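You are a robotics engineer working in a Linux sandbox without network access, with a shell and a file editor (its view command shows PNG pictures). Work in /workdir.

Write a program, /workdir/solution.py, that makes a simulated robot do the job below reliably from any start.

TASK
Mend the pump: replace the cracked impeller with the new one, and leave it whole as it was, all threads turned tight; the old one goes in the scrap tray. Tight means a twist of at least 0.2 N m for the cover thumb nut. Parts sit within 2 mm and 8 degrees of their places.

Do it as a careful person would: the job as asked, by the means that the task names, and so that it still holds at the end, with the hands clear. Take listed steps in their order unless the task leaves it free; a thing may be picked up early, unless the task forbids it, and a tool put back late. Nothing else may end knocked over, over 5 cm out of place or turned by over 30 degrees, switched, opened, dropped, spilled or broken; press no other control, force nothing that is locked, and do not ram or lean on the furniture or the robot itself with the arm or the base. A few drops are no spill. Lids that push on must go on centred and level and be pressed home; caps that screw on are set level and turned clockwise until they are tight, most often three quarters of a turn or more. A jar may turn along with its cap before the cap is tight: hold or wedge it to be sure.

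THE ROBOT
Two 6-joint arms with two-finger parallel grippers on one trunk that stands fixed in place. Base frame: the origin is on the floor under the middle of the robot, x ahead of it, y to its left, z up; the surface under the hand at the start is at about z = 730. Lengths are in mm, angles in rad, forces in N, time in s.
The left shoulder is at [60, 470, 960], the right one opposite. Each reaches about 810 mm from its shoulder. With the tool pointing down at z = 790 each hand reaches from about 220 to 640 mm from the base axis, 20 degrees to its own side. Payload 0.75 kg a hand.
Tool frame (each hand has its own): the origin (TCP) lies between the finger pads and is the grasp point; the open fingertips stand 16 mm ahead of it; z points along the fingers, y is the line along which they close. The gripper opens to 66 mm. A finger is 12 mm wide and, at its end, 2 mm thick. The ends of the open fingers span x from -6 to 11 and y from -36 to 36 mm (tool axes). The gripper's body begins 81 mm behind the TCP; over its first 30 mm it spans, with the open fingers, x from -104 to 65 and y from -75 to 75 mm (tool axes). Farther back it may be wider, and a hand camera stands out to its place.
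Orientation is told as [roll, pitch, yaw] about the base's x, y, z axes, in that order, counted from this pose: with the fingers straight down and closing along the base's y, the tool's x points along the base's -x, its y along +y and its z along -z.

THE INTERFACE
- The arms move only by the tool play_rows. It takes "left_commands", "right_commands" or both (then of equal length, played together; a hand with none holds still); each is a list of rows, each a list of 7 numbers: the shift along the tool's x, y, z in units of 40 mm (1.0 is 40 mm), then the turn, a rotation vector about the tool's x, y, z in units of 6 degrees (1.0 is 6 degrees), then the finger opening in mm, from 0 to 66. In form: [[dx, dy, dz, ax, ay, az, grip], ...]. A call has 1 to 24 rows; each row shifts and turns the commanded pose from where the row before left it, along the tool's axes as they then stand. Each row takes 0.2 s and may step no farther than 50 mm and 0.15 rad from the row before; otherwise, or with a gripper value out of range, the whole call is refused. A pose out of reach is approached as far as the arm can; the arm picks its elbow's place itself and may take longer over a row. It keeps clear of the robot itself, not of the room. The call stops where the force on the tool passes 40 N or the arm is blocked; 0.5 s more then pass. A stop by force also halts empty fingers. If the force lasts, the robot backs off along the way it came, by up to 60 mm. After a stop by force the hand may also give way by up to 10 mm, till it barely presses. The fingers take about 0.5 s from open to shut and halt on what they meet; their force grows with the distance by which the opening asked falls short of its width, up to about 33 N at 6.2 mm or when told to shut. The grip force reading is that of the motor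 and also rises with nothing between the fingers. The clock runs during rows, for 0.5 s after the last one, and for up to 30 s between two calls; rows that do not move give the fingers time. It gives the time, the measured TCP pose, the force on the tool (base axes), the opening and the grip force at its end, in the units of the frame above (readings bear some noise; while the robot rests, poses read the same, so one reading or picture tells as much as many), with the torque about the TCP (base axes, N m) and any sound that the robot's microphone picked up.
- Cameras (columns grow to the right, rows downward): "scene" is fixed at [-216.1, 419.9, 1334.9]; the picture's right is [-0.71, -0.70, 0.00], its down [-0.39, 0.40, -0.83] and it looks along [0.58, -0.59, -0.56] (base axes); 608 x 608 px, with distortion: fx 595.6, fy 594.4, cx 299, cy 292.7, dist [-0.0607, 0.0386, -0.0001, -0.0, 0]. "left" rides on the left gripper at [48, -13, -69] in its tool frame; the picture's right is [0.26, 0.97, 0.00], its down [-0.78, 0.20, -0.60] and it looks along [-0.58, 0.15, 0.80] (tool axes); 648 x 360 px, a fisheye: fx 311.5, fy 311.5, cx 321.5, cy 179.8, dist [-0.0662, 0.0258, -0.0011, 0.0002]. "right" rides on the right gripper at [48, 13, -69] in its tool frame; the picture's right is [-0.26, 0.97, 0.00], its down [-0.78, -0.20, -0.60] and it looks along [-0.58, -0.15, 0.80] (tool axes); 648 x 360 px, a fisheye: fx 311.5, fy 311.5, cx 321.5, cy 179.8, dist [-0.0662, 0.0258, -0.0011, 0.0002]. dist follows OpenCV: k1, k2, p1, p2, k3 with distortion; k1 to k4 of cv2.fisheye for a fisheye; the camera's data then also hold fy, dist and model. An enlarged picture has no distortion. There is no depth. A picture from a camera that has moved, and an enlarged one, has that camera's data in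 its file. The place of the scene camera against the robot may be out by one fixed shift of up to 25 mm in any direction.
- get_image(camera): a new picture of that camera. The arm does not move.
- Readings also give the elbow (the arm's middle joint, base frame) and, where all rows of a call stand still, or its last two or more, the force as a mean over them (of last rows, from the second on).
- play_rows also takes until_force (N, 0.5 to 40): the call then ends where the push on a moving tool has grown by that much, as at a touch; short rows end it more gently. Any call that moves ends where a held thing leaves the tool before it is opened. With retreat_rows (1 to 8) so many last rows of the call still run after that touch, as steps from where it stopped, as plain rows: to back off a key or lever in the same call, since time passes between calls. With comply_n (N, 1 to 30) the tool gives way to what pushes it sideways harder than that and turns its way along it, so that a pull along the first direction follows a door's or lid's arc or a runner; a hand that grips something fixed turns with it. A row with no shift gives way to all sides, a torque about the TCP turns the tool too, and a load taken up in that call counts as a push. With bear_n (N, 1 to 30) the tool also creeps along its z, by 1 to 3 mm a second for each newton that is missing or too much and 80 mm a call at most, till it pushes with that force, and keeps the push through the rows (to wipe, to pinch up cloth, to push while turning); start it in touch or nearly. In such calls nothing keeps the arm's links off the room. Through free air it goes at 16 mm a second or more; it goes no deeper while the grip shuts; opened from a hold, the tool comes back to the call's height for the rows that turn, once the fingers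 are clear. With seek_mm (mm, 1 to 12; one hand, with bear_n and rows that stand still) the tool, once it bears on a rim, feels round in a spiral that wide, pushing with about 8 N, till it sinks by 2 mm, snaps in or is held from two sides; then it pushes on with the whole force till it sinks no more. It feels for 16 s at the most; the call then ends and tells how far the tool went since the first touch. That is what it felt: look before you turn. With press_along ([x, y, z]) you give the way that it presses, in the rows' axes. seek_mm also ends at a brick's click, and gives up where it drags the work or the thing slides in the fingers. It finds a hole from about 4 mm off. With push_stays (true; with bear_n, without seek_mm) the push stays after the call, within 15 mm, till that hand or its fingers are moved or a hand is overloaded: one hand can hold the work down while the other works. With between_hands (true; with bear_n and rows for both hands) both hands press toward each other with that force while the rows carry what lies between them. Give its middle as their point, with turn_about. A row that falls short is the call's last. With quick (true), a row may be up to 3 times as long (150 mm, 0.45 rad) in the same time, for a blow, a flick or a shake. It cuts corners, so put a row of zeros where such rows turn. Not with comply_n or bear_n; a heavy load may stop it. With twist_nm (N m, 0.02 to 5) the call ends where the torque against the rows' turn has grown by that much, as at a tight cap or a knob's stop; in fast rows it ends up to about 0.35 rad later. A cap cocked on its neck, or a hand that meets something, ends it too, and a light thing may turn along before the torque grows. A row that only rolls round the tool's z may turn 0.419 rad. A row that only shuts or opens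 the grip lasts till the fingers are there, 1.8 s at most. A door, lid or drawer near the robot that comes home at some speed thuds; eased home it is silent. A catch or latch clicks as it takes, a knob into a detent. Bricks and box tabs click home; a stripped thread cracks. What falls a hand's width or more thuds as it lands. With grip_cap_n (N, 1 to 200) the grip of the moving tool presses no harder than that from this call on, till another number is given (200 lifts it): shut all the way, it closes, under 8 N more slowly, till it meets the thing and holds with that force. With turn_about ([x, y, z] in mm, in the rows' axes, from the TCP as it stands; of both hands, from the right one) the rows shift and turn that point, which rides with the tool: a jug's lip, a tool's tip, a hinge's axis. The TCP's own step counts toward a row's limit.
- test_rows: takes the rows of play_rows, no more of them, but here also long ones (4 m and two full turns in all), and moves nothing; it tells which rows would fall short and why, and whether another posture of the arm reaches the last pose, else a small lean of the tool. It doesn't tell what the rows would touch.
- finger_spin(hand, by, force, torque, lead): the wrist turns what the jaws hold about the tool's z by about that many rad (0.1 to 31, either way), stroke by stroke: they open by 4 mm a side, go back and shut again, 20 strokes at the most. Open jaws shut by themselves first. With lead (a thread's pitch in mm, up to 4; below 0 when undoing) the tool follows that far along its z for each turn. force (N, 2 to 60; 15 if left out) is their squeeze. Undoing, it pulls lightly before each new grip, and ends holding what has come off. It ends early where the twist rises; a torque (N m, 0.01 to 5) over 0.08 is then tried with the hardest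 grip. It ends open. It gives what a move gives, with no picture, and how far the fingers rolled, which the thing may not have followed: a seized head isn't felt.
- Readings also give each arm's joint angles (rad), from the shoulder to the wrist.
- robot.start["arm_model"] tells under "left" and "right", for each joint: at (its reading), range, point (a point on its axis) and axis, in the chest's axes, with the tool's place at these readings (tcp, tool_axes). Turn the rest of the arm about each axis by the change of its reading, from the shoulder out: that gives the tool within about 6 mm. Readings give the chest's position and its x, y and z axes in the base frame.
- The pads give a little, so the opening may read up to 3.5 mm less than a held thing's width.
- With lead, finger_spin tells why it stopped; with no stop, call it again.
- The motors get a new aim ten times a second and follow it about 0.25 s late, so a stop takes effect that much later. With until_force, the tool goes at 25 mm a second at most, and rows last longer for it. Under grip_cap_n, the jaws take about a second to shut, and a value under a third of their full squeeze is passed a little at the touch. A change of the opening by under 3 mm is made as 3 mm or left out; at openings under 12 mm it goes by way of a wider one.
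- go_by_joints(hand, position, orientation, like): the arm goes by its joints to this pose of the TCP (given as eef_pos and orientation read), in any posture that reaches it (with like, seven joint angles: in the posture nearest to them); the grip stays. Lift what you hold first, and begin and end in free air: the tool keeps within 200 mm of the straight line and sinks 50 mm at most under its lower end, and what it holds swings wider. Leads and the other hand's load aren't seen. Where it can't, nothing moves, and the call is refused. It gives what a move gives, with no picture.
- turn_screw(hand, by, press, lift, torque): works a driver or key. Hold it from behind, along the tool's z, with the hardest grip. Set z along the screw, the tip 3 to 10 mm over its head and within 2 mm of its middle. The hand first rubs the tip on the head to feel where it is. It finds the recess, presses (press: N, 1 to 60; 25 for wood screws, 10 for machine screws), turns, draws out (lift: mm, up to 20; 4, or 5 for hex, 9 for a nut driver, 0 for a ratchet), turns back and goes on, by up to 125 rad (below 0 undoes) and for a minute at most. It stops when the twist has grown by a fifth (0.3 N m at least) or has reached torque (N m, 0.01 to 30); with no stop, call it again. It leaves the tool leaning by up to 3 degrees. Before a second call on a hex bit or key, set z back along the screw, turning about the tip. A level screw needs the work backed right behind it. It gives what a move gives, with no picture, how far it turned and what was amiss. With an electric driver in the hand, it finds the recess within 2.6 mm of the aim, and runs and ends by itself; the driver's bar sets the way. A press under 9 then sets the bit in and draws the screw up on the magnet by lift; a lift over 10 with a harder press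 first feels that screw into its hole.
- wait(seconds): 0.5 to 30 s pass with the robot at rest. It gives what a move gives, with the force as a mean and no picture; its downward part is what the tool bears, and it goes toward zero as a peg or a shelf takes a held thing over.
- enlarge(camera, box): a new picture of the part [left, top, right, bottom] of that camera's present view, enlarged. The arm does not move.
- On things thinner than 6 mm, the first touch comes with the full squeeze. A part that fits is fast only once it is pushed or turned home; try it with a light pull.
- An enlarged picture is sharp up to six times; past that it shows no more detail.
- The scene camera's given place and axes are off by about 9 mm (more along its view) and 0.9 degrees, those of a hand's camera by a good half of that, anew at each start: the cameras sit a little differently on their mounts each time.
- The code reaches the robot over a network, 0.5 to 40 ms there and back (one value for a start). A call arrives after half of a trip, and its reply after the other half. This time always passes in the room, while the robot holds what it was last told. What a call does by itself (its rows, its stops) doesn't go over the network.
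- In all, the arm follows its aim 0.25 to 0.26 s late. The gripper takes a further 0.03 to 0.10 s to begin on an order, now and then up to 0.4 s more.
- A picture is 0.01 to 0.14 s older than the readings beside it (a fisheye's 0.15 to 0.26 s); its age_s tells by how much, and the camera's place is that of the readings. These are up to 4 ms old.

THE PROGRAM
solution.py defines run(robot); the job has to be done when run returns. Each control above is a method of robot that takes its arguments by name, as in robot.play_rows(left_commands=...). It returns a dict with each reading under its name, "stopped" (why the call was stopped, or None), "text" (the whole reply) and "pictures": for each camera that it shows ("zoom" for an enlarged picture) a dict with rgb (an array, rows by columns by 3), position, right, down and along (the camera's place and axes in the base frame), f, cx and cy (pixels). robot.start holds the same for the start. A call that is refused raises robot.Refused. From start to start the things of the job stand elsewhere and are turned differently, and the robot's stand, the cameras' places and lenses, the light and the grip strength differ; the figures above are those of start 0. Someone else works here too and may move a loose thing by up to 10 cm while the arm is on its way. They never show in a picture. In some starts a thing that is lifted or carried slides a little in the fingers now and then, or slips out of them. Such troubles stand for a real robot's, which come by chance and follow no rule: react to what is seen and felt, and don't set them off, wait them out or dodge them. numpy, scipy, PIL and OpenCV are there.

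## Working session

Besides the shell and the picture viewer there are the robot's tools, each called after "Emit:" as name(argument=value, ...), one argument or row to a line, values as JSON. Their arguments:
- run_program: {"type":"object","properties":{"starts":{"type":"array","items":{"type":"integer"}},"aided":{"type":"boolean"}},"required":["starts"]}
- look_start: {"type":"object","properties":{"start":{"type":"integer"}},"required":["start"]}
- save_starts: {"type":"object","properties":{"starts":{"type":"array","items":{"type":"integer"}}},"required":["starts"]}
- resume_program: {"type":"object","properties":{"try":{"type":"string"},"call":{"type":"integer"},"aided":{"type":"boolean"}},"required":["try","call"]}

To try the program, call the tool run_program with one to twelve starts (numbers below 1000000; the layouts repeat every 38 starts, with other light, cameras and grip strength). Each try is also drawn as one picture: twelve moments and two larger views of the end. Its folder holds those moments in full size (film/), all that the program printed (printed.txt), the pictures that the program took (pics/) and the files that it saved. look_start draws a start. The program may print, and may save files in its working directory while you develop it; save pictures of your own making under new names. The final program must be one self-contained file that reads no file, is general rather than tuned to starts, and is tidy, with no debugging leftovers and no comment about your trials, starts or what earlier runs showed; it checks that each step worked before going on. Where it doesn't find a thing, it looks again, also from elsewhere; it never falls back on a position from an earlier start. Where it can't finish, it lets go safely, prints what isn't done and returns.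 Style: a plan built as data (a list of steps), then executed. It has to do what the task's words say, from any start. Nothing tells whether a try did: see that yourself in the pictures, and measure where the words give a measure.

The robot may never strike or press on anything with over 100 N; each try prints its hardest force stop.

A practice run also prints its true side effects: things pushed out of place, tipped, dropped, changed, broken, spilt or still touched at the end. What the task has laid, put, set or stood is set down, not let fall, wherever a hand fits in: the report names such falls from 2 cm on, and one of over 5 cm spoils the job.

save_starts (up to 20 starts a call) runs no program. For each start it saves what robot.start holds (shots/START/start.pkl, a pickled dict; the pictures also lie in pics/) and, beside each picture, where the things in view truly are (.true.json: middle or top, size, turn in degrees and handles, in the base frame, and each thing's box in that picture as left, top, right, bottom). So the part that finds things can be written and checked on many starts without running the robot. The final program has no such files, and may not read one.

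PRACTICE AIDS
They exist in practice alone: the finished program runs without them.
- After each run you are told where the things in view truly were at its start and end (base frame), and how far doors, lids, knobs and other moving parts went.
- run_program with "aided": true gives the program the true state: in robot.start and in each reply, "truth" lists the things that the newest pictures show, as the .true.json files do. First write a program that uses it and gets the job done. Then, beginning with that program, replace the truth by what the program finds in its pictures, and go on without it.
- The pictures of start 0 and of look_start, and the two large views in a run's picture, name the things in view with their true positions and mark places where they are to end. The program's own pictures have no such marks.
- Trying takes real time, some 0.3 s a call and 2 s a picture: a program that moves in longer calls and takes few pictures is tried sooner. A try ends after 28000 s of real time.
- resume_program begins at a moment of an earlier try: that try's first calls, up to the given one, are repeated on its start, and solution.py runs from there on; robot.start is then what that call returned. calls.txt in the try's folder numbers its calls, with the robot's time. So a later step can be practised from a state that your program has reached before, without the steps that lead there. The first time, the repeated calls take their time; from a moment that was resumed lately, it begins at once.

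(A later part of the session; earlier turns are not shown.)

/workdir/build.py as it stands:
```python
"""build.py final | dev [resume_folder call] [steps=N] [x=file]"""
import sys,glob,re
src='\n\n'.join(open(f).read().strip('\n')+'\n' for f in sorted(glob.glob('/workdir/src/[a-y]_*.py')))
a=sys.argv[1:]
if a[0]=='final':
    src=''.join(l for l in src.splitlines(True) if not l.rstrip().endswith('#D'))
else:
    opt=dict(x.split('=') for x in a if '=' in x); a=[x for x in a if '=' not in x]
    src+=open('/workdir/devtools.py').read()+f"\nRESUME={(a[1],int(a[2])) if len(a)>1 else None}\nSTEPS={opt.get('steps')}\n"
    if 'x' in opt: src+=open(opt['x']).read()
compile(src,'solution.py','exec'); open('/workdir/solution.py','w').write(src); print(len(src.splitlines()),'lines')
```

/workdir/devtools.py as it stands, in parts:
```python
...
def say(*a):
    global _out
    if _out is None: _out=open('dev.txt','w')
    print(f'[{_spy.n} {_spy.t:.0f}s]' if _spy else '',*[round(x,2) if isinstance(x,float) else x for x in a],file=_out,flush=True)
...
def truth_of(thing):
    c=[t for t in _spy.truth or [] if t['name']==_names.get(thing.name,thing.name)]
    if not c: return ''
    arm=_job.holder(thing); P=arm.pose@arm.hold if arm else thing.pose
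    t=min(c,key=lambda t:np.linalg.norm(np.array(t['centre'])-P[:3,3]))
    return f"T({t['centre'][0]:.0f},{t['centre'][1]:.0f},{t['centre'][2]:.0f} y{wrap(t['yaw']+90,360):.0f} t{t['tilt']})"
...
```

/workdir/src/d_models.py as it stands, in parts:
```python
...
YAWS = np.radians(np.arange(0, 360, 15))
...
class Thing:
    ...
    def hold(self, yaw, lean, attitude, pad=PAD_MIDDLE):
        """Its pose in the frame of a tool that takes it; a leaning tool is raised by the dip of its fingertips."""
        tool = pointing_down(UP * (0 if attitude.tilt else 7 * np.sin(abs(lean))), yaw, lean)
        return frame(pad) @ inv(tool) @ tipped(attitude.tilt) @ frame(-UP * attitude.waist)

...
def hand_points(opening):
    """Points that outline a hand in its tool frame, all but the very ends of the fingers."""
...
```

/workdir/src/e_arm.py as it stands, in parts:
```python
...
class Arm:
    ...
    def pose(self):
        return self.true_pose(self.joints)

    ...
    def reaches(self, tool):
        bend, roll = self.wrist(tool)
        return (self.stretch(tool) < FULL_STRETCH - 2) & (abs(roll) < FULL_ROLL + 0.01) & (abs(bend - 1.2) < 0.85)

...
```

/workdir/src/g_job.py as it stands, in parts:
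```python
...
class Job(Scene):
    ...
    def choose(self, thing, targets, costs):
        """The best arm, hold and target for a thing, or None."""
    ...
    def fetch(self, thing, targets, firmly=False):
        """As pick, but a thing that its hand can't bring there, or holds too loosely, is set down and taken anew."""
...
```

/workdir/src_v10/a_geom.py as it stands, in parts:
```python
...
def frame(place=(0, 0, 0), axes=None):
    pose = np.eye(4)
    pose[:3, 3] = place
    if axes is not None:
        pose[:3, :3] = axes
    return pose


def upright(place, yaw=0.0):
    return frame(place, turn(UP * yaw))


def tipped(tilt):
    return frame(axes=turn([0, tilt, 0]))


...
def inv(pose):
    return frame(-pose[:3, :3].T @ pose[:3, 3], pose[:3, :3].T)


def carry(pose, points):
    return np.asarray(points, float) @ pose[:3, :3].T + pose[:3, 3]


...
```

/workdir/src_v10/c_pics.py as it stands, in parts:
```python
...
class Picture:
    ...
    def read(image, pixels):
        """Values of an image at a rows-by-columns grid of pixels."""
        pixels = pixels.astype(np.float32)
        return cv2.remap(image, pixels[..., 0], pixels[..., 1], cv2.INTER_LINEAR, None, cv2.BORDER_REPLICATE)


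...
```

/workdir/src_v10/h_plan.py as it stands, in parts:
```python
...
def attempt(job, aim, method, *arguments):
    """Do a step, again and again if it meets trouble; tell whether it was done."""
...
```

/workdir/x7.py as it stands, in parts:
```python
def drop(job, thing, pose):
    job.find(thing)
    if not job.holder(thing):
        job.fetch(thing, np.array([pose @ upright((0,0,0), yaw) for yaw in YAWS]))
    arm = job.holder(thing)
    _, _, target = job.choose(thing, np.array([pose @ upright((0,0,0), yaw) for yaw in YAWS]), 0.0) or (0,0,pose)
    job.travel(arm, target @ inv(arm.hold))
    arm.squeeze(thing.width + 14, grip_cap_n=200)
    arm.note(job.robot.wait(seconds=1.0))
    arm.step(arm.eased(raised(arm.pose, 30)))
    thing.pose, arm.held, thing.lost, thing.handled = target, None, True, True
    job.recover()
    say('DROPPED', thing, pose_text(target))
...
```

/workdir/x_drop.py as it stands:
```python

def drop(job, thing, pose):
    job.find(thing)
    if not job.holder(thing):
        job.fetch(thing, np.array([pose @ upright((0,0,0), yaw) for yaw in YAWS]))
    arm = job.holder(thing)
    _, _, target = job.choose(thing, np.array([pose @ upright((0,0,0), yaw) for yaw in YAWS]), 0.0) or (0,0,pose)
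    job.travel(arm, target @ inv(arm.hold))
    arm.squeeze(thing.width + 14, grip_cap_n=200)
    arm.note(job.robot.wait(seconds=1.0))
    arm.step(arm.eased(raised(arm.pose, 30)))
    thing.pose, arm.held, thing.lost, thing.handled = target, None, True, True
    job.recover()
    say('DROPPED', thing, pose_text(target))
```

View /workdir/runs/044_start76/pics/392_scene.png

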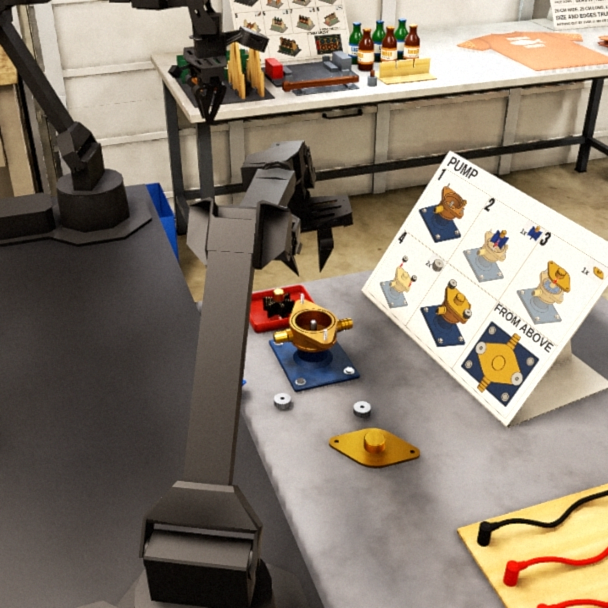

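```bash
cd /workdir; awk -F'[][ ]' '$2>=346 && $2<=399' runs/044_start76/dev.txt | grep -E "spot new" | awk '{s=$0; sub(/.*(OK|no) /,"",s); split(s,a,"/"); if (a[1]>0.5) print}' | sed -E 's/arm \[[^]]*\]//' | cut -c1-150 | head -40
```

```text
[350 556s] l spot new impeller [ 339. -131.  755.] OK 0.97/76  (333.3,-126.3,772.5 y15.7 t90.7) T(189,-3,756 y129 t90)
[350 556s] l spot new impeller [322.  42. 755.] no 0.66/22  (325.9,38.5,755.4 y-174.4 t90.0) T(189,-3,756 y129 t90)
[350 556s] l spot new impeller [333. 121. 835.] no 0.53/82  (335.5,112.5,832.2 y-90.0 t93.4) T(189,-3,756 y129 t90)
[350 556s] l spot new impeller [370.  83. 767.] no 0.53/30  (367.5,81.0,767.4 y81.0 t136.9) T(189,-3,756 y129 t90)
[358 580s] l spot new impeller [368.  17. 755.] no 0.82/11  (366.9,22.2,755.4 y-89.8 t90.0) T(189,-3,756 y129 t90)
[358 580s] l spot new impeller [271. 354. 767.] OK 0.63/104  (279.9,367.8,773.2 y-87.3 t146.8) T(189,-3,756 y129 t90)
[364 599s] l spot new impeller [220. -10. 755.] OK 0.67/111  (203.7,-16.9,755.4 y129.0 t90.0) T(189,-3,756 y129 t90)
[364 599s] l spot new impeller [ 387. -176.  755.] no 1.00/5  (394.0,-177.9,755.4 y165.9 t90.0) T(189,-3,756 y129 t90)
[364 599s] l spot new impeller [400.  99. 835.] no 0.52/84  (403.0,103.8,849.9 y179.6 t91.7) T(189,-3,756 y129 t90)
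[364 599s] l spot new impeller [384.  46. 767.] no 0.73/19  (377.8,42.7,767.4 y-26.5 t136.9) T(189,-3,756 y129 t90)
[370 618s] l spot new impeller [341. 198. 730.] no 0.77/33  (340.7,198.8,730.0 y179.4 t0.0) T(189,-3,756 y129 t90)
[370 618s] l spot new impeller [323.  68. 730.] no 0.64/4  (334.4,54.6,730.0 y151.7 t0.0) T(189,-3,756 y129 t90)
[370 618s] l spot new impeller [220. -18. 767.] OK 0.66/89  (204.8,-7.3,767.4 y158.0 t136.9) T(189,-3,756 y129 t90)
[370 618s] l spot new impeller [351. 114. 767.] no 0.51/37  (348.0,103.5,767.4 y14.8 t136.9) T(189,-3,756 y129 t90)
[370 618s] l spot new impeller [299.  90. 767.] no 0.52/49  (326.4,98.3,767.4 y-165.5 t136.9) T(189,-3,756 y129 t90)
[378 640s] l spot new impeller [341. 200. 730.] OK 0.66/64  (340.0,198.6,730.0 y-179.2 t0.0) T(189,-3,756 y129 t90)
[378 640s] l spot new impeller [366.  -8. 755.] no 0.94/11  (365.5,3.3,755.4 y-119.2 t90.0) T(189,-3,756 y129 t90)
[378 640s] l spot new impeller [375. 116. 835.] OK 0.71/129  (387.8,112.9,835.9 y-149.9 t91.9) T(189,-3,756 y129 t90)
[378 640s] l spot new impeller [395. 108. 835.] OK 0.70/132  (387.4,113.1,835.4 y-149.9 t90.0) T(189,-3,756 y129 t90)
[378 640s] l spot new impeller [369.  87. 767.] no 0.75/47  (370.0,76.0,768.7 y65.5 t143.1) T(189,-3,756 y129 t90)
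[382 654s] r spot new impeller [363.  -2. 730.] no 0.74/23  (371.6,11.9,730.0 y176.6 t0.0) T(189,-3,756 y129 t90)
[382 654s] r spot new impeller [399.  79. 755.] no 1.00/5  (400.0,84.9,755.4 y-26.8 t90.0) T(189,-3,756 y129 t90)
[382 654s] r spot new impeller [311.   3. 835.] no 0.91/29  (306.7,0.2,835.4 y-30.8 t90.0) T(189,-3,756 y129 t90)
[382 654s] r spot new impeller [383.  35. 767.] no 0.60/12  (368.3,41.0,767.4 y-51.1 t136.9) T(189,-3,756 y129 t90)
[385 662s] r spot new impeller [373. 198. 755.] OK 0.62/68  (364.5,197.1,754.6 y175.9 t95.4) T(190,-3,756 y129 t90)
[385 662s] r spot new impeller [380. -17. 835.] OK 0.64/110  (385.2,-27.7,834.0 y149.6 t86.2) T(190,-3,756 y129 t90)
[385 662s] r spot new impeller [371.   6. 767.] no 0.58/47  (368.4,9.4,768.9 y-77.5 t133.3) T(190,-3,756 y129 t90)
[389 677s] l spot new impeller [319.  60. 730.] no 0.68/22  (322.1,46.9,730.0 y179.7 t0.0) T(190,-3,755 y129 t90)
[389 677s] l spot new impeller [326.  95. 755.] no 0.93/18  (326.0,93.6,755.4 y-89.6 t90.0) T(190,-3,755 y129 t90)
[389 677s] l spot new impeller [220. -10. 755.] OK 0.68/90  (204.1,-16.7,755.4 y131.5 t90.0) T(190,-3,755 y129 t90)
[392 685s] l spot new impeller [392. 108. 767.] no 0.87/15  (384.9,104.8,767.4 y-135.9 t136.9) T(190,-3,755 y129 t90)
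[396 699s] r spot new impeller [321.  32. 730.] no 0.74/23  (322.1,50.8,730.0 y-179.8 t0.0) T(190,-3,755 y129 t90)
[396 699s] r spot new impeller [335.  16. 730.] no 0.83/8  (344.4,36.2,730.0 y-179.2 t0.0) T(190,-3,755 y129 t90)
[396 699s] r spot new impeller [324.  72. 755.] no 0.61/31  (326.3,65.9,770.9 y179.5 t86.0) T(190,-3,755 y129 t90)
[396 699s] r spot new impeller [319. -28. 767.] no 0.70/20  (326.5,-20.8,767.4 y95.9 t136.9) T(190,-3,755 y129 t90)
[399 708s] r spot new impeller [389.  48. 730.] no 0.69/7  (370.7,55.4,730.0 y179.7 t0.0) T(190,-3,755 y129 t90)
[399 708s] r spot new impeller [362. -23. 767.] no 0.98/9  (367.0,-18.8,767.4 y89.1 t136.9) T(190,-3,755 y129 t90)
```

```bash
cd /workdir; cat x_drop.py > x7.py; cat >> x7.py <<'EOF'
def experiment(job):
    global TRIES
    TRIES = 2
    P = job.pump.pose[:3, 3]
    cases = [(job.new, P + (-65, -200, 45), 0.68, -1.6), (job.new, P + (-60, -190, 70), 0.68, -0.7), (job.old, P + (70, 230, 50), 0.68, 1.2)]
    for thing, place, tilt, way in cases:
        drop(job, thing, upright(place, way) @ tipped(tilt))
        job.robot.get_image(camera='scene')
        say('LIES', truth_of(thing))
        ok = attempt(job, 'lay aside', job.lay_aside if thing is job.new else job.scrap, thing)
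        say('RESULT', ok, truth_of(thing))
        if not ok: break
EOF
python - <<'EOF'
s=open('/workdir/x7.py').read()
s=s.replace("job.fetch(thing, np.array([pose @ upright((0,0,0), yaw) for yaw in YAWS]))","job.fetch(thing, np.array([upright(pose[:3, 3], yaw) for yaw in YAWS]))")
s=s.replace("""    _, _, target = job.choose(thing, np.array([pose @ upright((0,0,0), yaw) for yaw in YAWS]), 0.0) or (0,0,pose)
""","""    _, _, target = job.choose(thing, np.array([upright(pose[:3, 3], yaw) for yaw in YAWS]), 0.0)
    tool = target @ inv(arm.hold)
    for k in (0.8, -0.8, 0.7, -0.7, 0.6, -0.6):
        t2 = tool @ frame(arm.hold[:3, 3]) @ tipped(k) @ frame(-arm.hold[:3, 3])
        if arm.reaches(t2) and carry(t2, hand_points(40))[:, 0].min() > 195: target = t2 @ arm.hold; break
""")
open('/workdir/x7.py','w').write(s)
EOF
python build.py dev 043_start76 199 x=x7.py
```

```text
1831 lines
```

Emit:
resume_program(
  try="043_start76",
  call=199,
  aided=true,
)

```text
start 76: the program ran to its end; ended at 457 s after 72 calls; force stops 0; side effects: pump impeller is still touched; picture: runs/045_start76/film.png
truly, at the start (base frame, mm): new impeller middle [271.0, -202.0, 752.0], turned 128.0 degrees; pump cover middle [350.0, 45.0, 821.0], turned -90.0 degrees; cover thumb nut middle [350.0, 99.0, 822.0], turned -90.0 degrees; cover thumb nut middle [350.0, -9.0, 822.0], turned -90.0 degrees; pump scrap top [340.0, 195.0, 734.0], turned -90.0 degrees; scrap tray middle [340.0, 195.0, 741.0], turned -90.0 degrees; black lead boot middle [425.0, -381.0, 754.0], turned 0.0 degrees; leaflet middle [639.0, 18.0, 856.0], turned -82.0 degrees; black coil lead middle [540.0, -381.0, 752.0]; red lead boot middle [425.0, -443.0, 754.0], turned 0.0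 degrees
truly, at the end (base frame, mm): new impeller middle [274.0, -242.0, 751.0], turned 160.0 degrees; pump cover middle [362.0, -178.0, 741.0], turned -30.0 degrees; cover thumb nut middle [268.0, -45.0, 737.0], turned -105.0 degrees; cover thumb nut middle [375.0, -103.0, 737.0], turned 162.0 degrees; cracked impeller middle [339.0, 195.0, 756.0], turned -90.0 degrees; pump scrap top [340.0, 195.0, 734.0], turned -90.0 degrees; black lead boot middle [425.0, -381.0, 754.0], turned 0.0 degrees; red lead boot middle [425.0, -443.0, 754.0], turned 0.0 degrees; red lead boot middle [425.0, -505.0, 754.0], turned 0.0 degrees; black coil lead middle [540.0, -381.0, 752.0]; red spark plug lead middle [558.0, -443.0, 750.0]; scrap tray middle [340.0, 195.0, 741.0], turned -90.0 degrees; red spark plug lead middle [558.0, -505.0, 750.0]; black lead boot middle [655.0, -381.0, 754.0], turned 180.0 degrees
Trying to lay aside: the new impeller isn't between the fingers.
Trying to lay aside: the new impeller isn't between the fingers.
The pump is mended.
```

```bash
cd /workdir; grep -E "DROPPED|LIES|RESULT|TROUBLE|choose|grip|hold|down|resight" runs/045_start76/dev.txt | sed -E 's/arm \[[^]]*\]//; s/F=.*open/open/; s/lag=.*//' | cut -c1-170 | head -110
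```

```text
[199 0s] choose new impeller 0.23 ('right', '(285.7,-152.3,775.0 y-15.0 t0.0)', 'leans', array([0., 0.]))
[205 339s] r resight new impeller OK 0.89/251  (270.9,-200.5,730.0 y-22.0 t0.0) T(271,-202,752 y-142 t0)
[208 341s] r resight new impeller OK 0.90/269  (271.0,-200.3,730.1 y-22.0 t0.1) T(271,-202,752 y-142 t0)
[212 349s] grip new impeller open=15.6 ff=2.4 
[216 353s] r hold new impeller 0.82/193 waist [ 2.2 -0.2 11.3] change [ 0.3 -0.3  0.1] (269.5,-201.5,844.6 y-22.3 t0.5) T(270,-203,868 y-142 t1) open 15.6
[216 353s] choose new impeller 0.01 ('right', '(285.7,-152.3,775.0 y-15.0 t0.0)', 'leans', array([0.01, 0.01]))
[216 353s] choose new impeller 0.01 ('right', '(285.7,-152.3,775.0 y-15.0 t0.0)', 'leans', array([0.01, 0.01]))
[224 366s] DROPPED new impeller (285.7,-152.3,775.0 y-9.1 t45.8)
[225 366s] LIES T(268,-246,751 y-113 t138)
[235 391s] choose new impeller 291.16 ('right', '(229.0,-147.3,767.4 y-0.0 t136.9)', 'leans', array([0., 0.]))
[240 404s] r resight new impeller OK 0.84/205  (282.6,-241.0,767.3 y-165.6 t137.1) T(268,-246,751 y-113 t138)
[243 406s] r resight new impeller OK 0.79/225  (282.6,-240.5,767.4 y-165.5 t137.1) T(268,-246,751 y-113 t138)
[250 416s] grip new impeller open=22.2 ff=3.0 
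[250 416s] TROUBLE lay aside the new impeller isn't between the fingers
[260 437s] choose new impeller 291.28 ('right', '(229.0,-147.3,767.4 y-0.0 t136.9)', 'leans', array([0., 0.]))
[264 448s] r resight new impeller OK 0.85/203  (283.8,-239.5,767.3 y-162.0 t137.1) T(269,-246,751 y-110 t138)
[267 451s] r resight new impeller OK 0.83/223  (283.8,-238.9,767.4 y-161.9 t137.1) T(269,-246,751 y-110 t138)
[271 457s] grip new impeller open=23.8 ff=2.4 
[271 457s] TROUBLE lay aside the new impeller isn't between the fingers
[271 457s] RESULT False T(274,-242,751 y-110 t138)
```

```bash
cd /workdir && ls && wc -l src/*.py && cat build.py && cat ed.py
```

```text
an1.py
an2.py
an3.py
ba.py
build.py
cases.pkl
d_models_old.py
devtools.py
dv.py
e1.py
e10.py
e11.py
e12.py
e13.py
e14.py
e15.py
e16.py
e17.py
e18.py
e19.py
e2.py
e20.py
e21.py
e3.py
e4.py
e5.py
e6.py
e7.py
e8.py
e9.py
ed.py
final_v4.py
fit1.pkl
fit2.pkl
lib0.py
mkstate.py
mont.py
mount_src.pkl
mount_src_v7.pkl
o1.txt
o2.txt
pics
places.py
res_a.pkl
res_base.pkl
rs.sh
runs
shots
sim.py
sim_all.txt
solution.py
src
src_v0
src_v1
src_v10
src_v2
src_v3
src_v4
src_v5
src_v6
src_v7
src_v8
src_v9
start0
t1.py
t10.py
t11.py
t12.py
t13.py
t14.py
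t15.py
t16.py
t17.py
t18.py
t19.py
t2.py
t20.py
t21.py
t22.py
t23.py
t24.py
t25.py
t3.py
t30.py
t31.py
t32.py
t4.py
t40.py
t41.py
t42.py
t43.py
t44.py
t45.py
t46.py
t46a.py
t47.py
t48.py
t5.py
t50.py
t6.py
t7.py
t8.py
t9.py
tab.py
v
vis0.py
x1.py
x2.py
x3.py
x4.py
x5.py
x6.py
x7.py
x_drop.py
x_seek.py
x_tail3.py
x_tail4.py
z.pkl
  107 src/a_geom.py
   94 src/b_shapes.py
  234 src/c_pics.py
  226 src/d_models.py
  296 src/e_arm.py
  310 src/f_scene.py
  393 src/g_job.py
   47 src/h_plan.py
 1707 total
"""build.py final | dev [resume_folder call] [steps=N] [x=file]"""
import sys,glob,re
src='\n\n'.join(open(f).read().strip('\n')+'\n' for f in sorted(glob.glob('/workdir/src/[a-y]_*.py')))
a=sys.argv[1:]
if a[0]=='final':
    src=''.join(l for l in src.splitlines(True) if not l.rstrip().endswith('#D'))
else:
    opt=dict(x.split('=') for x in a if '=' in x); a=[x for x in a if '=' not in x]
    src+=open('/workdir/devtools.py').read()+f"\nRESUME={(a[1],int(a[2])) if len(a)>1 else None}\nSTEPS={opt.get('steps')}\n"
    if 'x' in opt: src+=open(opt['x']).read()
compile(src,'solution.py','exec'); open('/workdir/solution.py','w').write(src); print(len(src.splitlines()),'lines')
def sub(path, old, new):
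    path='/workdir/src/'+path; s=open(path).read(); assert s.count(old)==1, (s.count(old),old)
    open(path,'w').write(s.replace(old,new))
def between(path, a, b, new):
    path='/workdir/src/'+path; s=open(path).read(); assert s.count(a)==1,(s.count(a),a); i=s.index(a); j=s.index(b,i) if b else len(s)
    open(path,'w').write(s[:i]+new+s[j:])
```

```bash
cd /workdir && cat src/g_job.py
```

```text
# ---------------------------------------------------------------- the work

FREE_BENCH = (-160, -280), (80, 220)   # corners of the room round the pump, in its frame
MID_BENCH = 380.0           # loose parts are best kept this far out, well away from the bench's near edge
SPARE_OPENING = 16.0
STEEPEST = 0.7              # the lean at which the hand's body still clears the bench
LONGEST_SLIDE = 15.0        # of a thing that is still in the fingers
GRASP_WITHIN = spread((0.8, 0.8, 1.2), 1)
SEAT_WITHIN = spread((0.45, 0.45, 1.5), (0.7, 0.7, 0.5))
THREAD = 6 * 2 * np.pi      # the turn from tight to free; a turn is 1 mm
SNUG, TIGHT = 0.22, 0.32    # N m at the wrist
TOUCH = 7.5                 # N, more than the joints' friction shows


class Job(Scene):
    """Choosing how to handle the things, and handling them."""

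    # ---- choosing

    def strain(self, arm, tools, thing, limit=np.inf):
        """How awkward it is to handle a thing in each of these tool poses; infinite where it can't be done."""
        high = tools.copy()
        high[:, 2, 3] = np.maximum(tools[:, 2, 3], TRAVEL_Z + thing.attitudes[0].waist + 11)
        stretch = np.maximum(arm.stretch(tools), arm.stretch(high))
        costs = (np.maximum(stretch - 545, 0) / 15) ** 2 + 0.2 * arm.wrist(tools)[1] ** 2 + 84 * (1 + tools[:, 2, 2])
        able = (costs < limit) & (tilt_of(tools) > np.pi - STEEPEST) & (np.abs(tools[:, 2, 1]) < 0.25)
        able[able] = arm.reaches(tools[able]) & arm.reaches(high[able])
        costs[~able] = np.inf
        if able.any():
            room = self.room(hand_points(thing.width + SPARE_OPENING), tools[able], thing)
            costs[able] += np.where(room < 0, np.inf, np.maximum(25 - room, 0) ** 2 / 40 + np.maximum(4 - room, 0) * 99)
        return costs

    def room(self, points, poses, thing):
        """How far the points, carried to each of the poses, are from everything but the thing."""
        points = carry_each(poses, points)
        bodies = [(other.pose, other.bulk) for other in self.standing() if other is not thing]
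        return np.min([gap(points, pose, bulk) for pose, bulk in [PLATFORM, (self.pump.pose, LEAFLET), *bodies]], 0)

    def choose(self, thing, targets, costs):
        """The best arm, hold and target for a thing, or None."""
        holder, least, best = self.holder(thing), np.inf, None
        grasps = [(0.0, holder, holder.hold)] if holder else []
        for arm in [] if holder else self.arms:
            holds = thing.holds(thing.attitude)
            strains = self.strain(arm, thing.pose @ np.linalg.inv(holds), thing)
            grasps += [(cost, arm, hold) for cost, hold in zip(strains, holds)]
        for cost, arm, hold in sorted(grasps, key=lambda grasp: grasp[0]):
            if cost + np.min(costs) >= least:
                break
            with np.errstate(invalid="ignore"):
                totals = cost + costs + self.strain(arm, targets @ inv(hold), thing, least - cost - costs)
            if totals.min() < least:
                least, best = totals.min(), (arm, hold, targets[totals.argmin()])
        say('choose', thing, least, best and (best[0].name, pose_text(best[2]), 'leans', np.pi - tilt_of(np.array([thing.pose, best[2]]) @ inv(best[1]))))  #D
        return best

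    def bare_places(self, thing, shared):
        """Poses on the free bench near the pump, with their costs. shared: both hands are to reach them."""
        step, margin = (45, 30) if thing.fallen else (15, 10)
        places = [(x, y, 0) for x in range(-140, 90, step) for y in range(-240, 220, step)]
        poses = np.array([upright(place, yaw) for place in places for yaw in YAWS[::2]])
        points = carry(thing.lying(thing.attitude), thing.points)
        poses = poses[inside(carry_each(poses, points), FREE_BENCH).all(1)]
        costs, poses = np.linalg.norm(poses[:, :3, 3], axis=1) / 80, self.pump.pose @ poses
        room = self.room(points, poses, thing)
        costs += np.maximum(30 - room, 0) ** 2 / 60 + np.maximum(MID_BENCH - poses[:, 0, 3], 0) ** 2 / 1000
        for arm in self.arms:
            costs += arm.loose * np.linalg.norm(poses[:, :2, 3] - arm.pose[:2, 3], axis=1) / 10
        for arm in self.arms if shared else ():
            costs += (np.maximum(np.linalg.norm(poses[:, :2, 3] - arm.shoulder[:2], axis=1) - 540, 0) / 10) ** 2
        poses, costs = poses[room > margin], costs[room > margin]
        return self.stages(thing, poses, costs) if thing.fallen else (poses, costs)

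    def stages(self, thing, places, costs):
        """Poses on these places that leave a fallen thing nearer upright, or else easier to take by its top."""
        now, poses, totals = thing.attitudes.index(thing.attitude), [], []
        spins = YAWS[::2] if thing.attitude.tilt == np.pi else [0.0]
        for attitude in thing.attitudes[now - 1:now + 1]:
            onward = np.min([self.strain(arm, places @ thing.lying(attitude) @ inv(hold), thing) for arm in self.arms
                             for hold in thing.holds(attitude)[-2:]], 0) if attitude.tilt else 0.0
            for extra in (0.0, 0.13, 0.26, 0.39):
                poses += [places @ thing.lying(attitude, extra) @ upright((0, 0, 0), spin) for spin in spins]
                totals += [costs + np.minimum(onward, 99) + 100 * (attitude.tilt + extra)] * len(spins)
        return np.vstack(poses), np.concatenate(totals)

    def turning(self, nut):
        """The arm that turns a nut, how far it falls short of doing so upright, and half a stroke."""
        arm = self.nearest(nut.pose[:3, 3], free=True)
        stretch = arm.stretch(raised(self.seat_of(nut) @ inv(nut.hold(0, 0, nut.attitudes[0], ON_AXIS)), 30))
        return (arm, 0.0, FULL_ROLL) if stretch < FULL_STRETCH else (arm, stretch - FULL_STRETCH + 8, 0.7)

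    def nut_grasp(self, nut, roll):
        """The tool's pose on a nut that is on its stud: the higher the nut, the deeper it lies in the fingers."""
        arm, short, _ = self.turning(nut)
        seat = self.seat_of(nut)[:3, 3]
        lean = np.arcsin(short / (WRIST + ON_AXIS[2]) / np.cos(roll)) if short else 0.0
        hold = nut.hold(arm.azimuth(seat) + roll, lean, nut.attitudes[0], ON_AXIS)
        return frame((2 * seat + nut.pose[:3, 3]) / 3 + 3 * UP) @ inv(hold)

    # ---- taking and putting

    def approach(self, arm, thing, hold):
        """Bring the open fingers round a thing, looking on the way."""
        for height in (60 - 40 * (np.pi - tilt_of(thing.pose @ inv(hold))), 22):
            expected = thing.pose
            arm.grip = thing.width + SPARE_OPENING
            self.travel(arm, arm.eased(raised(thing.pose @ inv(hold), height)))
            self.resight(arm, thing)
            if np.linalg.norm(six_of(inv(expected) @ thing.pose) / spread(15, 20)) > 1:
                raise Moved
        arm.step(thing.pose @ inv(hold), stride=8)
        arm.settle(thing.pose @ inv(hold), GRASP_WITHIN)

    def grip(self, arm, thing):
        thing.handled = True
        arm.squeeze(0, grip_cap_n=thing.grip_force)
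        if thing.grip_force < 10:
            arm.note(self.robot.wait(seconds=1.5))
        say('grip', thing, brief(arm))  #D
        if not (-9 if thing.soft else -4) < arm.opening - thing.width < 2.5:
            self.lose(thing, "isn't between the fingers")
        thing.misses = ()

    def take(self, arm, thing):
        """Lift a gripped thing clear, and see how it is held."""
        hold = inv(arm.pose) @ thing.pose
        arm.held, arm.hold = thing, frame((0, -carry(hold, UP * thing.attitude.waist)[1], 0)) @ hold
        clear, thing.seated = thing.seat.entry + 8 if on_pump(thing.pose) else 12, False
        arm.step(raised(arm.pose, clear), stride=4, free=False)
        self.rise(arm)
        self.look(arm)

    def pick(self, thing, targets, costs=0.0):
        """Get a thing into a hand that can bring it to one of the targets; tell the arm and that target."""
        for _ in range(8):
            choice = self.choose(thing, targets, costs)
            if choice is None:
                return None
            arm, hold, target = choice
            if arm.held:
                return arm, target
            with suppress(Moved):
                self.approach(arm, thing, hold)
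                self.grip(arm, thing)
                self.take(arm, thing)
        raise Trouble(f"the {thing} can't be picked up")

    def fetch(self, thing, targets, firmly=False):
        """As pick, but a thing that its hand can't bring there, or holds too loosely, is set down and taken anew."""
        self.find(thing)
        for _ in range(4):
            choice = self.pick(thing, targets)
            if choice and not (firmly and choice[0].loose):
                return choice
            self.lay_aside(thing, shared=not choice)
        raise Trouble(f"no hand can bring the {thing} there")

    def release(self, arm):
        """Open the fingers and draw them up."""
        thing = arm.held
        thing.pose = arm.pose @ arm.hold
        arm.held = None
        arm.squeeze(thing.width + SPARE_OPENING, grip_cap_n=200)
        arm.step(arm.eased(raised(arm.pose, 35)), stride=10)

    def set_down(self, arm, target, into=None):
        """Lower the held thing till it stands, let go and see that it stands there."""
        thing = arm.held
        self.travel(arm, raised(target, 25) @ inv(arm.hold))
        picture = self.look(arm)
        if into and self.has_left(arm, picture, into):
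            raise Moved
        arm.step(raised(target, 5) @ inv(arm.hold), stride=8)
        arm.step(raised(target, -3) @ inv(arm.hold), stride=3, free=False)
        say('down', thing, self.height_over(arm, target), brief(arm))  #D
        if self.height_over(arm, target) > LONGEST_SLIDE:
            raise Trouble(f"something is in the way of the {thing}")
        self.release(arm)
        thing.pose = thing.settled(BENCH + (TRAY_FLOOR if into else 0))
        self.resight(arm, thing)

    def lay_aside(self, thing, shared=False):
        """Stand a thing on the free bench. One that has fallen over is turned upright, stage by stage."""
        self.find(thing)
        for _ in range(8):
            fallen = thing.fallen
            choice = self.pick(thing, *self.bare_places(thing, shared))
            if choice:
                self.set_down(*choice)
                if not thing.fallen:
                    return
            elif thing.fallen == fallen and not self.holder(thing):
                self.lose(thing, "lies where no hand can take it")
        raise Trouble(f"the {thing} can't be laid aside")

    def scrap(self, thing):
        """Set a thing down in the tray."""
        tray, places = self.tray, np.array([upright((0, 0, TRAY_FLOOR), yaw) for yaw in YAWS])
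        for _ in range(5):
            self.find(tray)
            self.find(thing)
            middle = carry(inv(tray.pose) @ thing.pose, UP * 15)
            if not self.holder(thing) and np.all(np.abs(middle) < (45, 35, 35)):
                return
            arm, _ = self.fetch(thing, tray.pose @ places)
            self.view(arm, tray.pose[:3, 3], 220)
            self.resight(arm, tray)
            with suppress(Moved):
                self.set_down(*self.fetch(thing, tray.pose @ places), into=tray)
        raise Trouble(f"the {thing} isn't in the tray")

    # ---- fitting

    def height_over(self, arm, target):
        return (arm.pose @ arm.hold)[2, 3] - target[2, 3]

    def enter(self, arm, target):
        """Line the held part up just over its guide and sink it; tell whether the guide has taken it."""
        entry = arm.held.seat.entry
        arm.step(raised(target, entry + 5) @ inv(arm.hold), stride=5)
        arm.settle(raised(target, entry) @ inv(arm.hold), SEAT_WITHIN, arm.hold[:3, 3], short=4)
        for count in range(6):
            arm.sink(3 if count else self.height_over(arm, target) - entry + 4.5)
            say('  sink', six_of(inv(target) @ arm.pose @ arm.hold) / spread(1, 1), truth_of(arm.held), brief(arm))  #D
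            if self.height_over(arm, target) < entry - 2:
                return True
            if count and arm.push > TOUCH:
                break
        return False

    def lower(self, arm, target):
        """Feel down the guide in short steps; tell whether the held part gets to the end of it."""
        stalls, rest = 0, arm.held.seat.rest
        while stalls < (2 if arm.push > TOUCH else 5) and self.height_over(arm, target) > rest + 0.5:
            before = self.height_over(arm, target)
            arm.step(raised(target, max(before - 6, rest - 3) - 2 * stalls) @ inv(arm.hold), stride=3, free=False)
            stalls = stalls + 1 if before - self.height_over(arm, target) < 1.5 else 0
            say('  lower', six_of(inv(target) @ arm.pose @ arm.hold) / spread(1, 1), truth_of(arm.held), brief(arm))  #D
        return self.height_over(arm, target) < rest + 2.5

    def insert(self, arm, target):
        """Bring the held part onto its guide and down it, trying a little to each side if it catches."""
        part = arm.held
        seat = part.seat
        if part is self.cover:
            above = raised(target, seat.entry + 20) @ inv(arm.hold)
            self.travel(arm, arm.eased(min((above @ frame((0, y, 0)) for y in (-60, 60)), key=arm.stretch)))
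            self.look(arm)
        self.travel(arm, raised(target, seat.entry + 14) @ inv(arm.hold))
        for x, y in ((0, 0), (0, 0), (0, 0), (1, 0), (-1, 0), (0, 1), (0, -1), (1, 1), (-1, -1), (1, -1), (-1, 1)):
            self.look(arm)
            aim = frame((x, y, 0)) @ target
            if self.enter(arm, aim) and self.lower(arm, aim):
                return
            arm.step(raised(arm.pose, seat.entry + 12 - self.height_over(arm, target)), stride=4, free=False)
        raise Trouble(f"the {part} doesn't go on")

    def fit(self, part):
        """Put a part on its shaft or studs."""
        self.find(part)
        if part.seated:
            return
        targets = np.array([self.seat_of(part, yaw) for yaw in np.arange(0, 6.28, part.seat.period)])
        arm, target = self.fetch(part, targets, firmly=True)
        self.insert(arm, target)
        self.release(arm)
        self.seat(part, raised(target, part.seat.rest))
        self.check_seated(arm, part)

    def check_seated(self, arm, part):
        """See that a part is in its seat, from other sides too if need be, and tell how high it stands there."""
        for swing in (None, 1.0, -1.0):
            picture = self.inspect(carry(part.pose, UP * 20), 120, swing, arm)[1] if swing else self.look(arm)
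            others = self.backdrop(arm, part)
            fit = arm.sight(picture, part.solids, part.pose, others, spread((1, 1, 2), (1, 1, 3)))
            report(self, arm, picture, fit, f'seated {part} {six_of(inv(part.pose) @ fit.place) / spread(1, 1)}', fit.good)  #D
            if fit.good and self.in_seat(part, fit.place) and colours_agree(picture, part.solids, fit.pose, others):
                return fit.place[2, 3] - self.seat_of(part)[2, 3]
        self.lose(part, "doesn't show in its seat")

    # ---- the nuts

    def twirl(self, nut, angle):
        """Turn the hand that is at a nut about the stud."""
        arm, short, _ = self.turning(nut)
        if short:
            arm.swing(angle, ON_AXIS)
        else:
            arm.spin(angle)

    def regrip(self, arm, nut, start, roll):
        """Let go of a nut, turn the hand back from one roll to another and grip again."""
        arm.squeeze(nut.width + SPARE_OPENING)
        clearance = carry(arm.pose, fingertips(arm.grip))[:, 2].min() - self.seat_of(nut)[2, 3]
        say('clearance', clearance)  #D
        if clearance < 3:
            arm.sink(clearance - 6)
        self.twirl(nut, start - roll)
        arm.settle(self.nut_grasp(nut, start), spread((1.3, 1.3, 1.7), 1.5))
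        self.grip(arm, nut)

    def reach_nut(self, arm, nut, roll):
        self.approach(arm, nut, inv(self.nut_grasp(nut, roll)) @ nut.pose)
        self.grip(arm, nut)

    def comes_off(self, arm, nut):
        """Pull at a nut, a little harder each time, and tell whether it follows."""
        gripped = arm.pose[2, 3]
        for _ in range(5):
            arm.sink(-6)
            rise = arm.pose[2, 3] - gripped
            say('pull', rise, truth_of(nut), brief(arm))  #D
            if rise > 5:
                break
        nut.pose = raised(nut.pose, rise)
        return rise > 2

    def unscrew(self, nut):
        """Turn a nut back till a light pull lifts it off."""
        arm, _, half = self.turning(nut)
        self.reach_nut(arm, nut, -half)
        for _ in range(int(THREAD / half)):
            self.twirl(nut, 2 * half)
            if arm.twist > -SNUG:
                self.wind(nut, nut.undone + 2 * half)
            say('stroke', nut.undone / 6.283, arm.twist, truth_of(nut), brief(arm))  #D
            if nut.undone > THREAD + 2.5 and arm.opening > nut.width - 2.7 and self.comes_off(arm, nut):
                return self.take(arm, nut)
            self.regrip(arm, nut, -half, half)
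        raise Trouble(f"the {nut} doesn't come off")

    def take_off(self, nut):
        self.find(nut)
        if nut.seated:
            self.unscrew(nut)
        self.lay_aside(nut)

    @staticmethod
    def feels_tight(twists):
        """Whether the twists of the last pulls show a tight nut; the fingers slip on its knurl soon after."""
        snug = np.array(twists) > SNUG
        return (snug[-4:].sum() >= 2 and max(twists[-4:-1]) > TIGHT) or snug[-12:].sum() >= 7

    def screw_on(self, nut):
        """Turn a nut down, the last of the way in short pulls, till it feels tight and is seen to be down."""
        self.fit(nut)
        arm, _, half = self.turning(nut)
        self.reach_nut(arm, nut, half)
        roll, twists = half, [0.0]
        while not self.feels_tight(twists) and nut.undone > -THREAD / 3:
            if roll < 0.15 - half:
                self.regrip(arm, nut, half, roll)
                roll = half
            if nut.undone > THREAD - np.pi:
                arm.sink(4)     # a light push starts the thread
            angle = min(roll + half, max(nut.undone - 3.5, 0.15 if twists[-1] > SNUG else 0.35))
            self.twirl(nut, -angle)
            roll -= angle
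            twists.append(arm.twist)
            self.wind(nut, nut.undone - angle)
            say('screw', nut.undone / 6.283, arm.twist, truth_of(nut), brief(arm))  #D
        arm.squeeze(nut.width + SPARE_OPENING)
        arm.step(arm.eased(raised(arm.pose, 35)), stride=10)
        self.wind(nut, 0.0)
        height = self.check_seated(arm, nut)
        if height > 0.9 or not self.feels_tight(twists):
            self.wind(nut, height * 2 * np.pi)
            raise Trouble(f"the {nut} isn't tight yet")

    # ---- ending

    def clear_hands(self):
        for arm in self.arms:
            self.rest(arm)

    def give_up(self):
        """Set down whatever is still held, and move the hands clear."""
        self.recover()
        for arm in self.arms:
            if arm.held:
                self.lay_aside(arm.held)
        self.clear_hands()

    def recover(self):
        """After a trouble: see what is still held, let go of the rest, and lift the hands."""
        for arm in self.arms:
            arm.note(self.robot.wait(seconds=1.5))
            if arm.held and arm.empty:
                arm.held.lost, arm.held.pose, arm.held = True, arm.pose @ arm.hold, None
            if not arm.held and arm.grip < 10:
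                arm.squeeze(arm.opening + 12, grip_cap_n=200)
            self.rise(arm)
```

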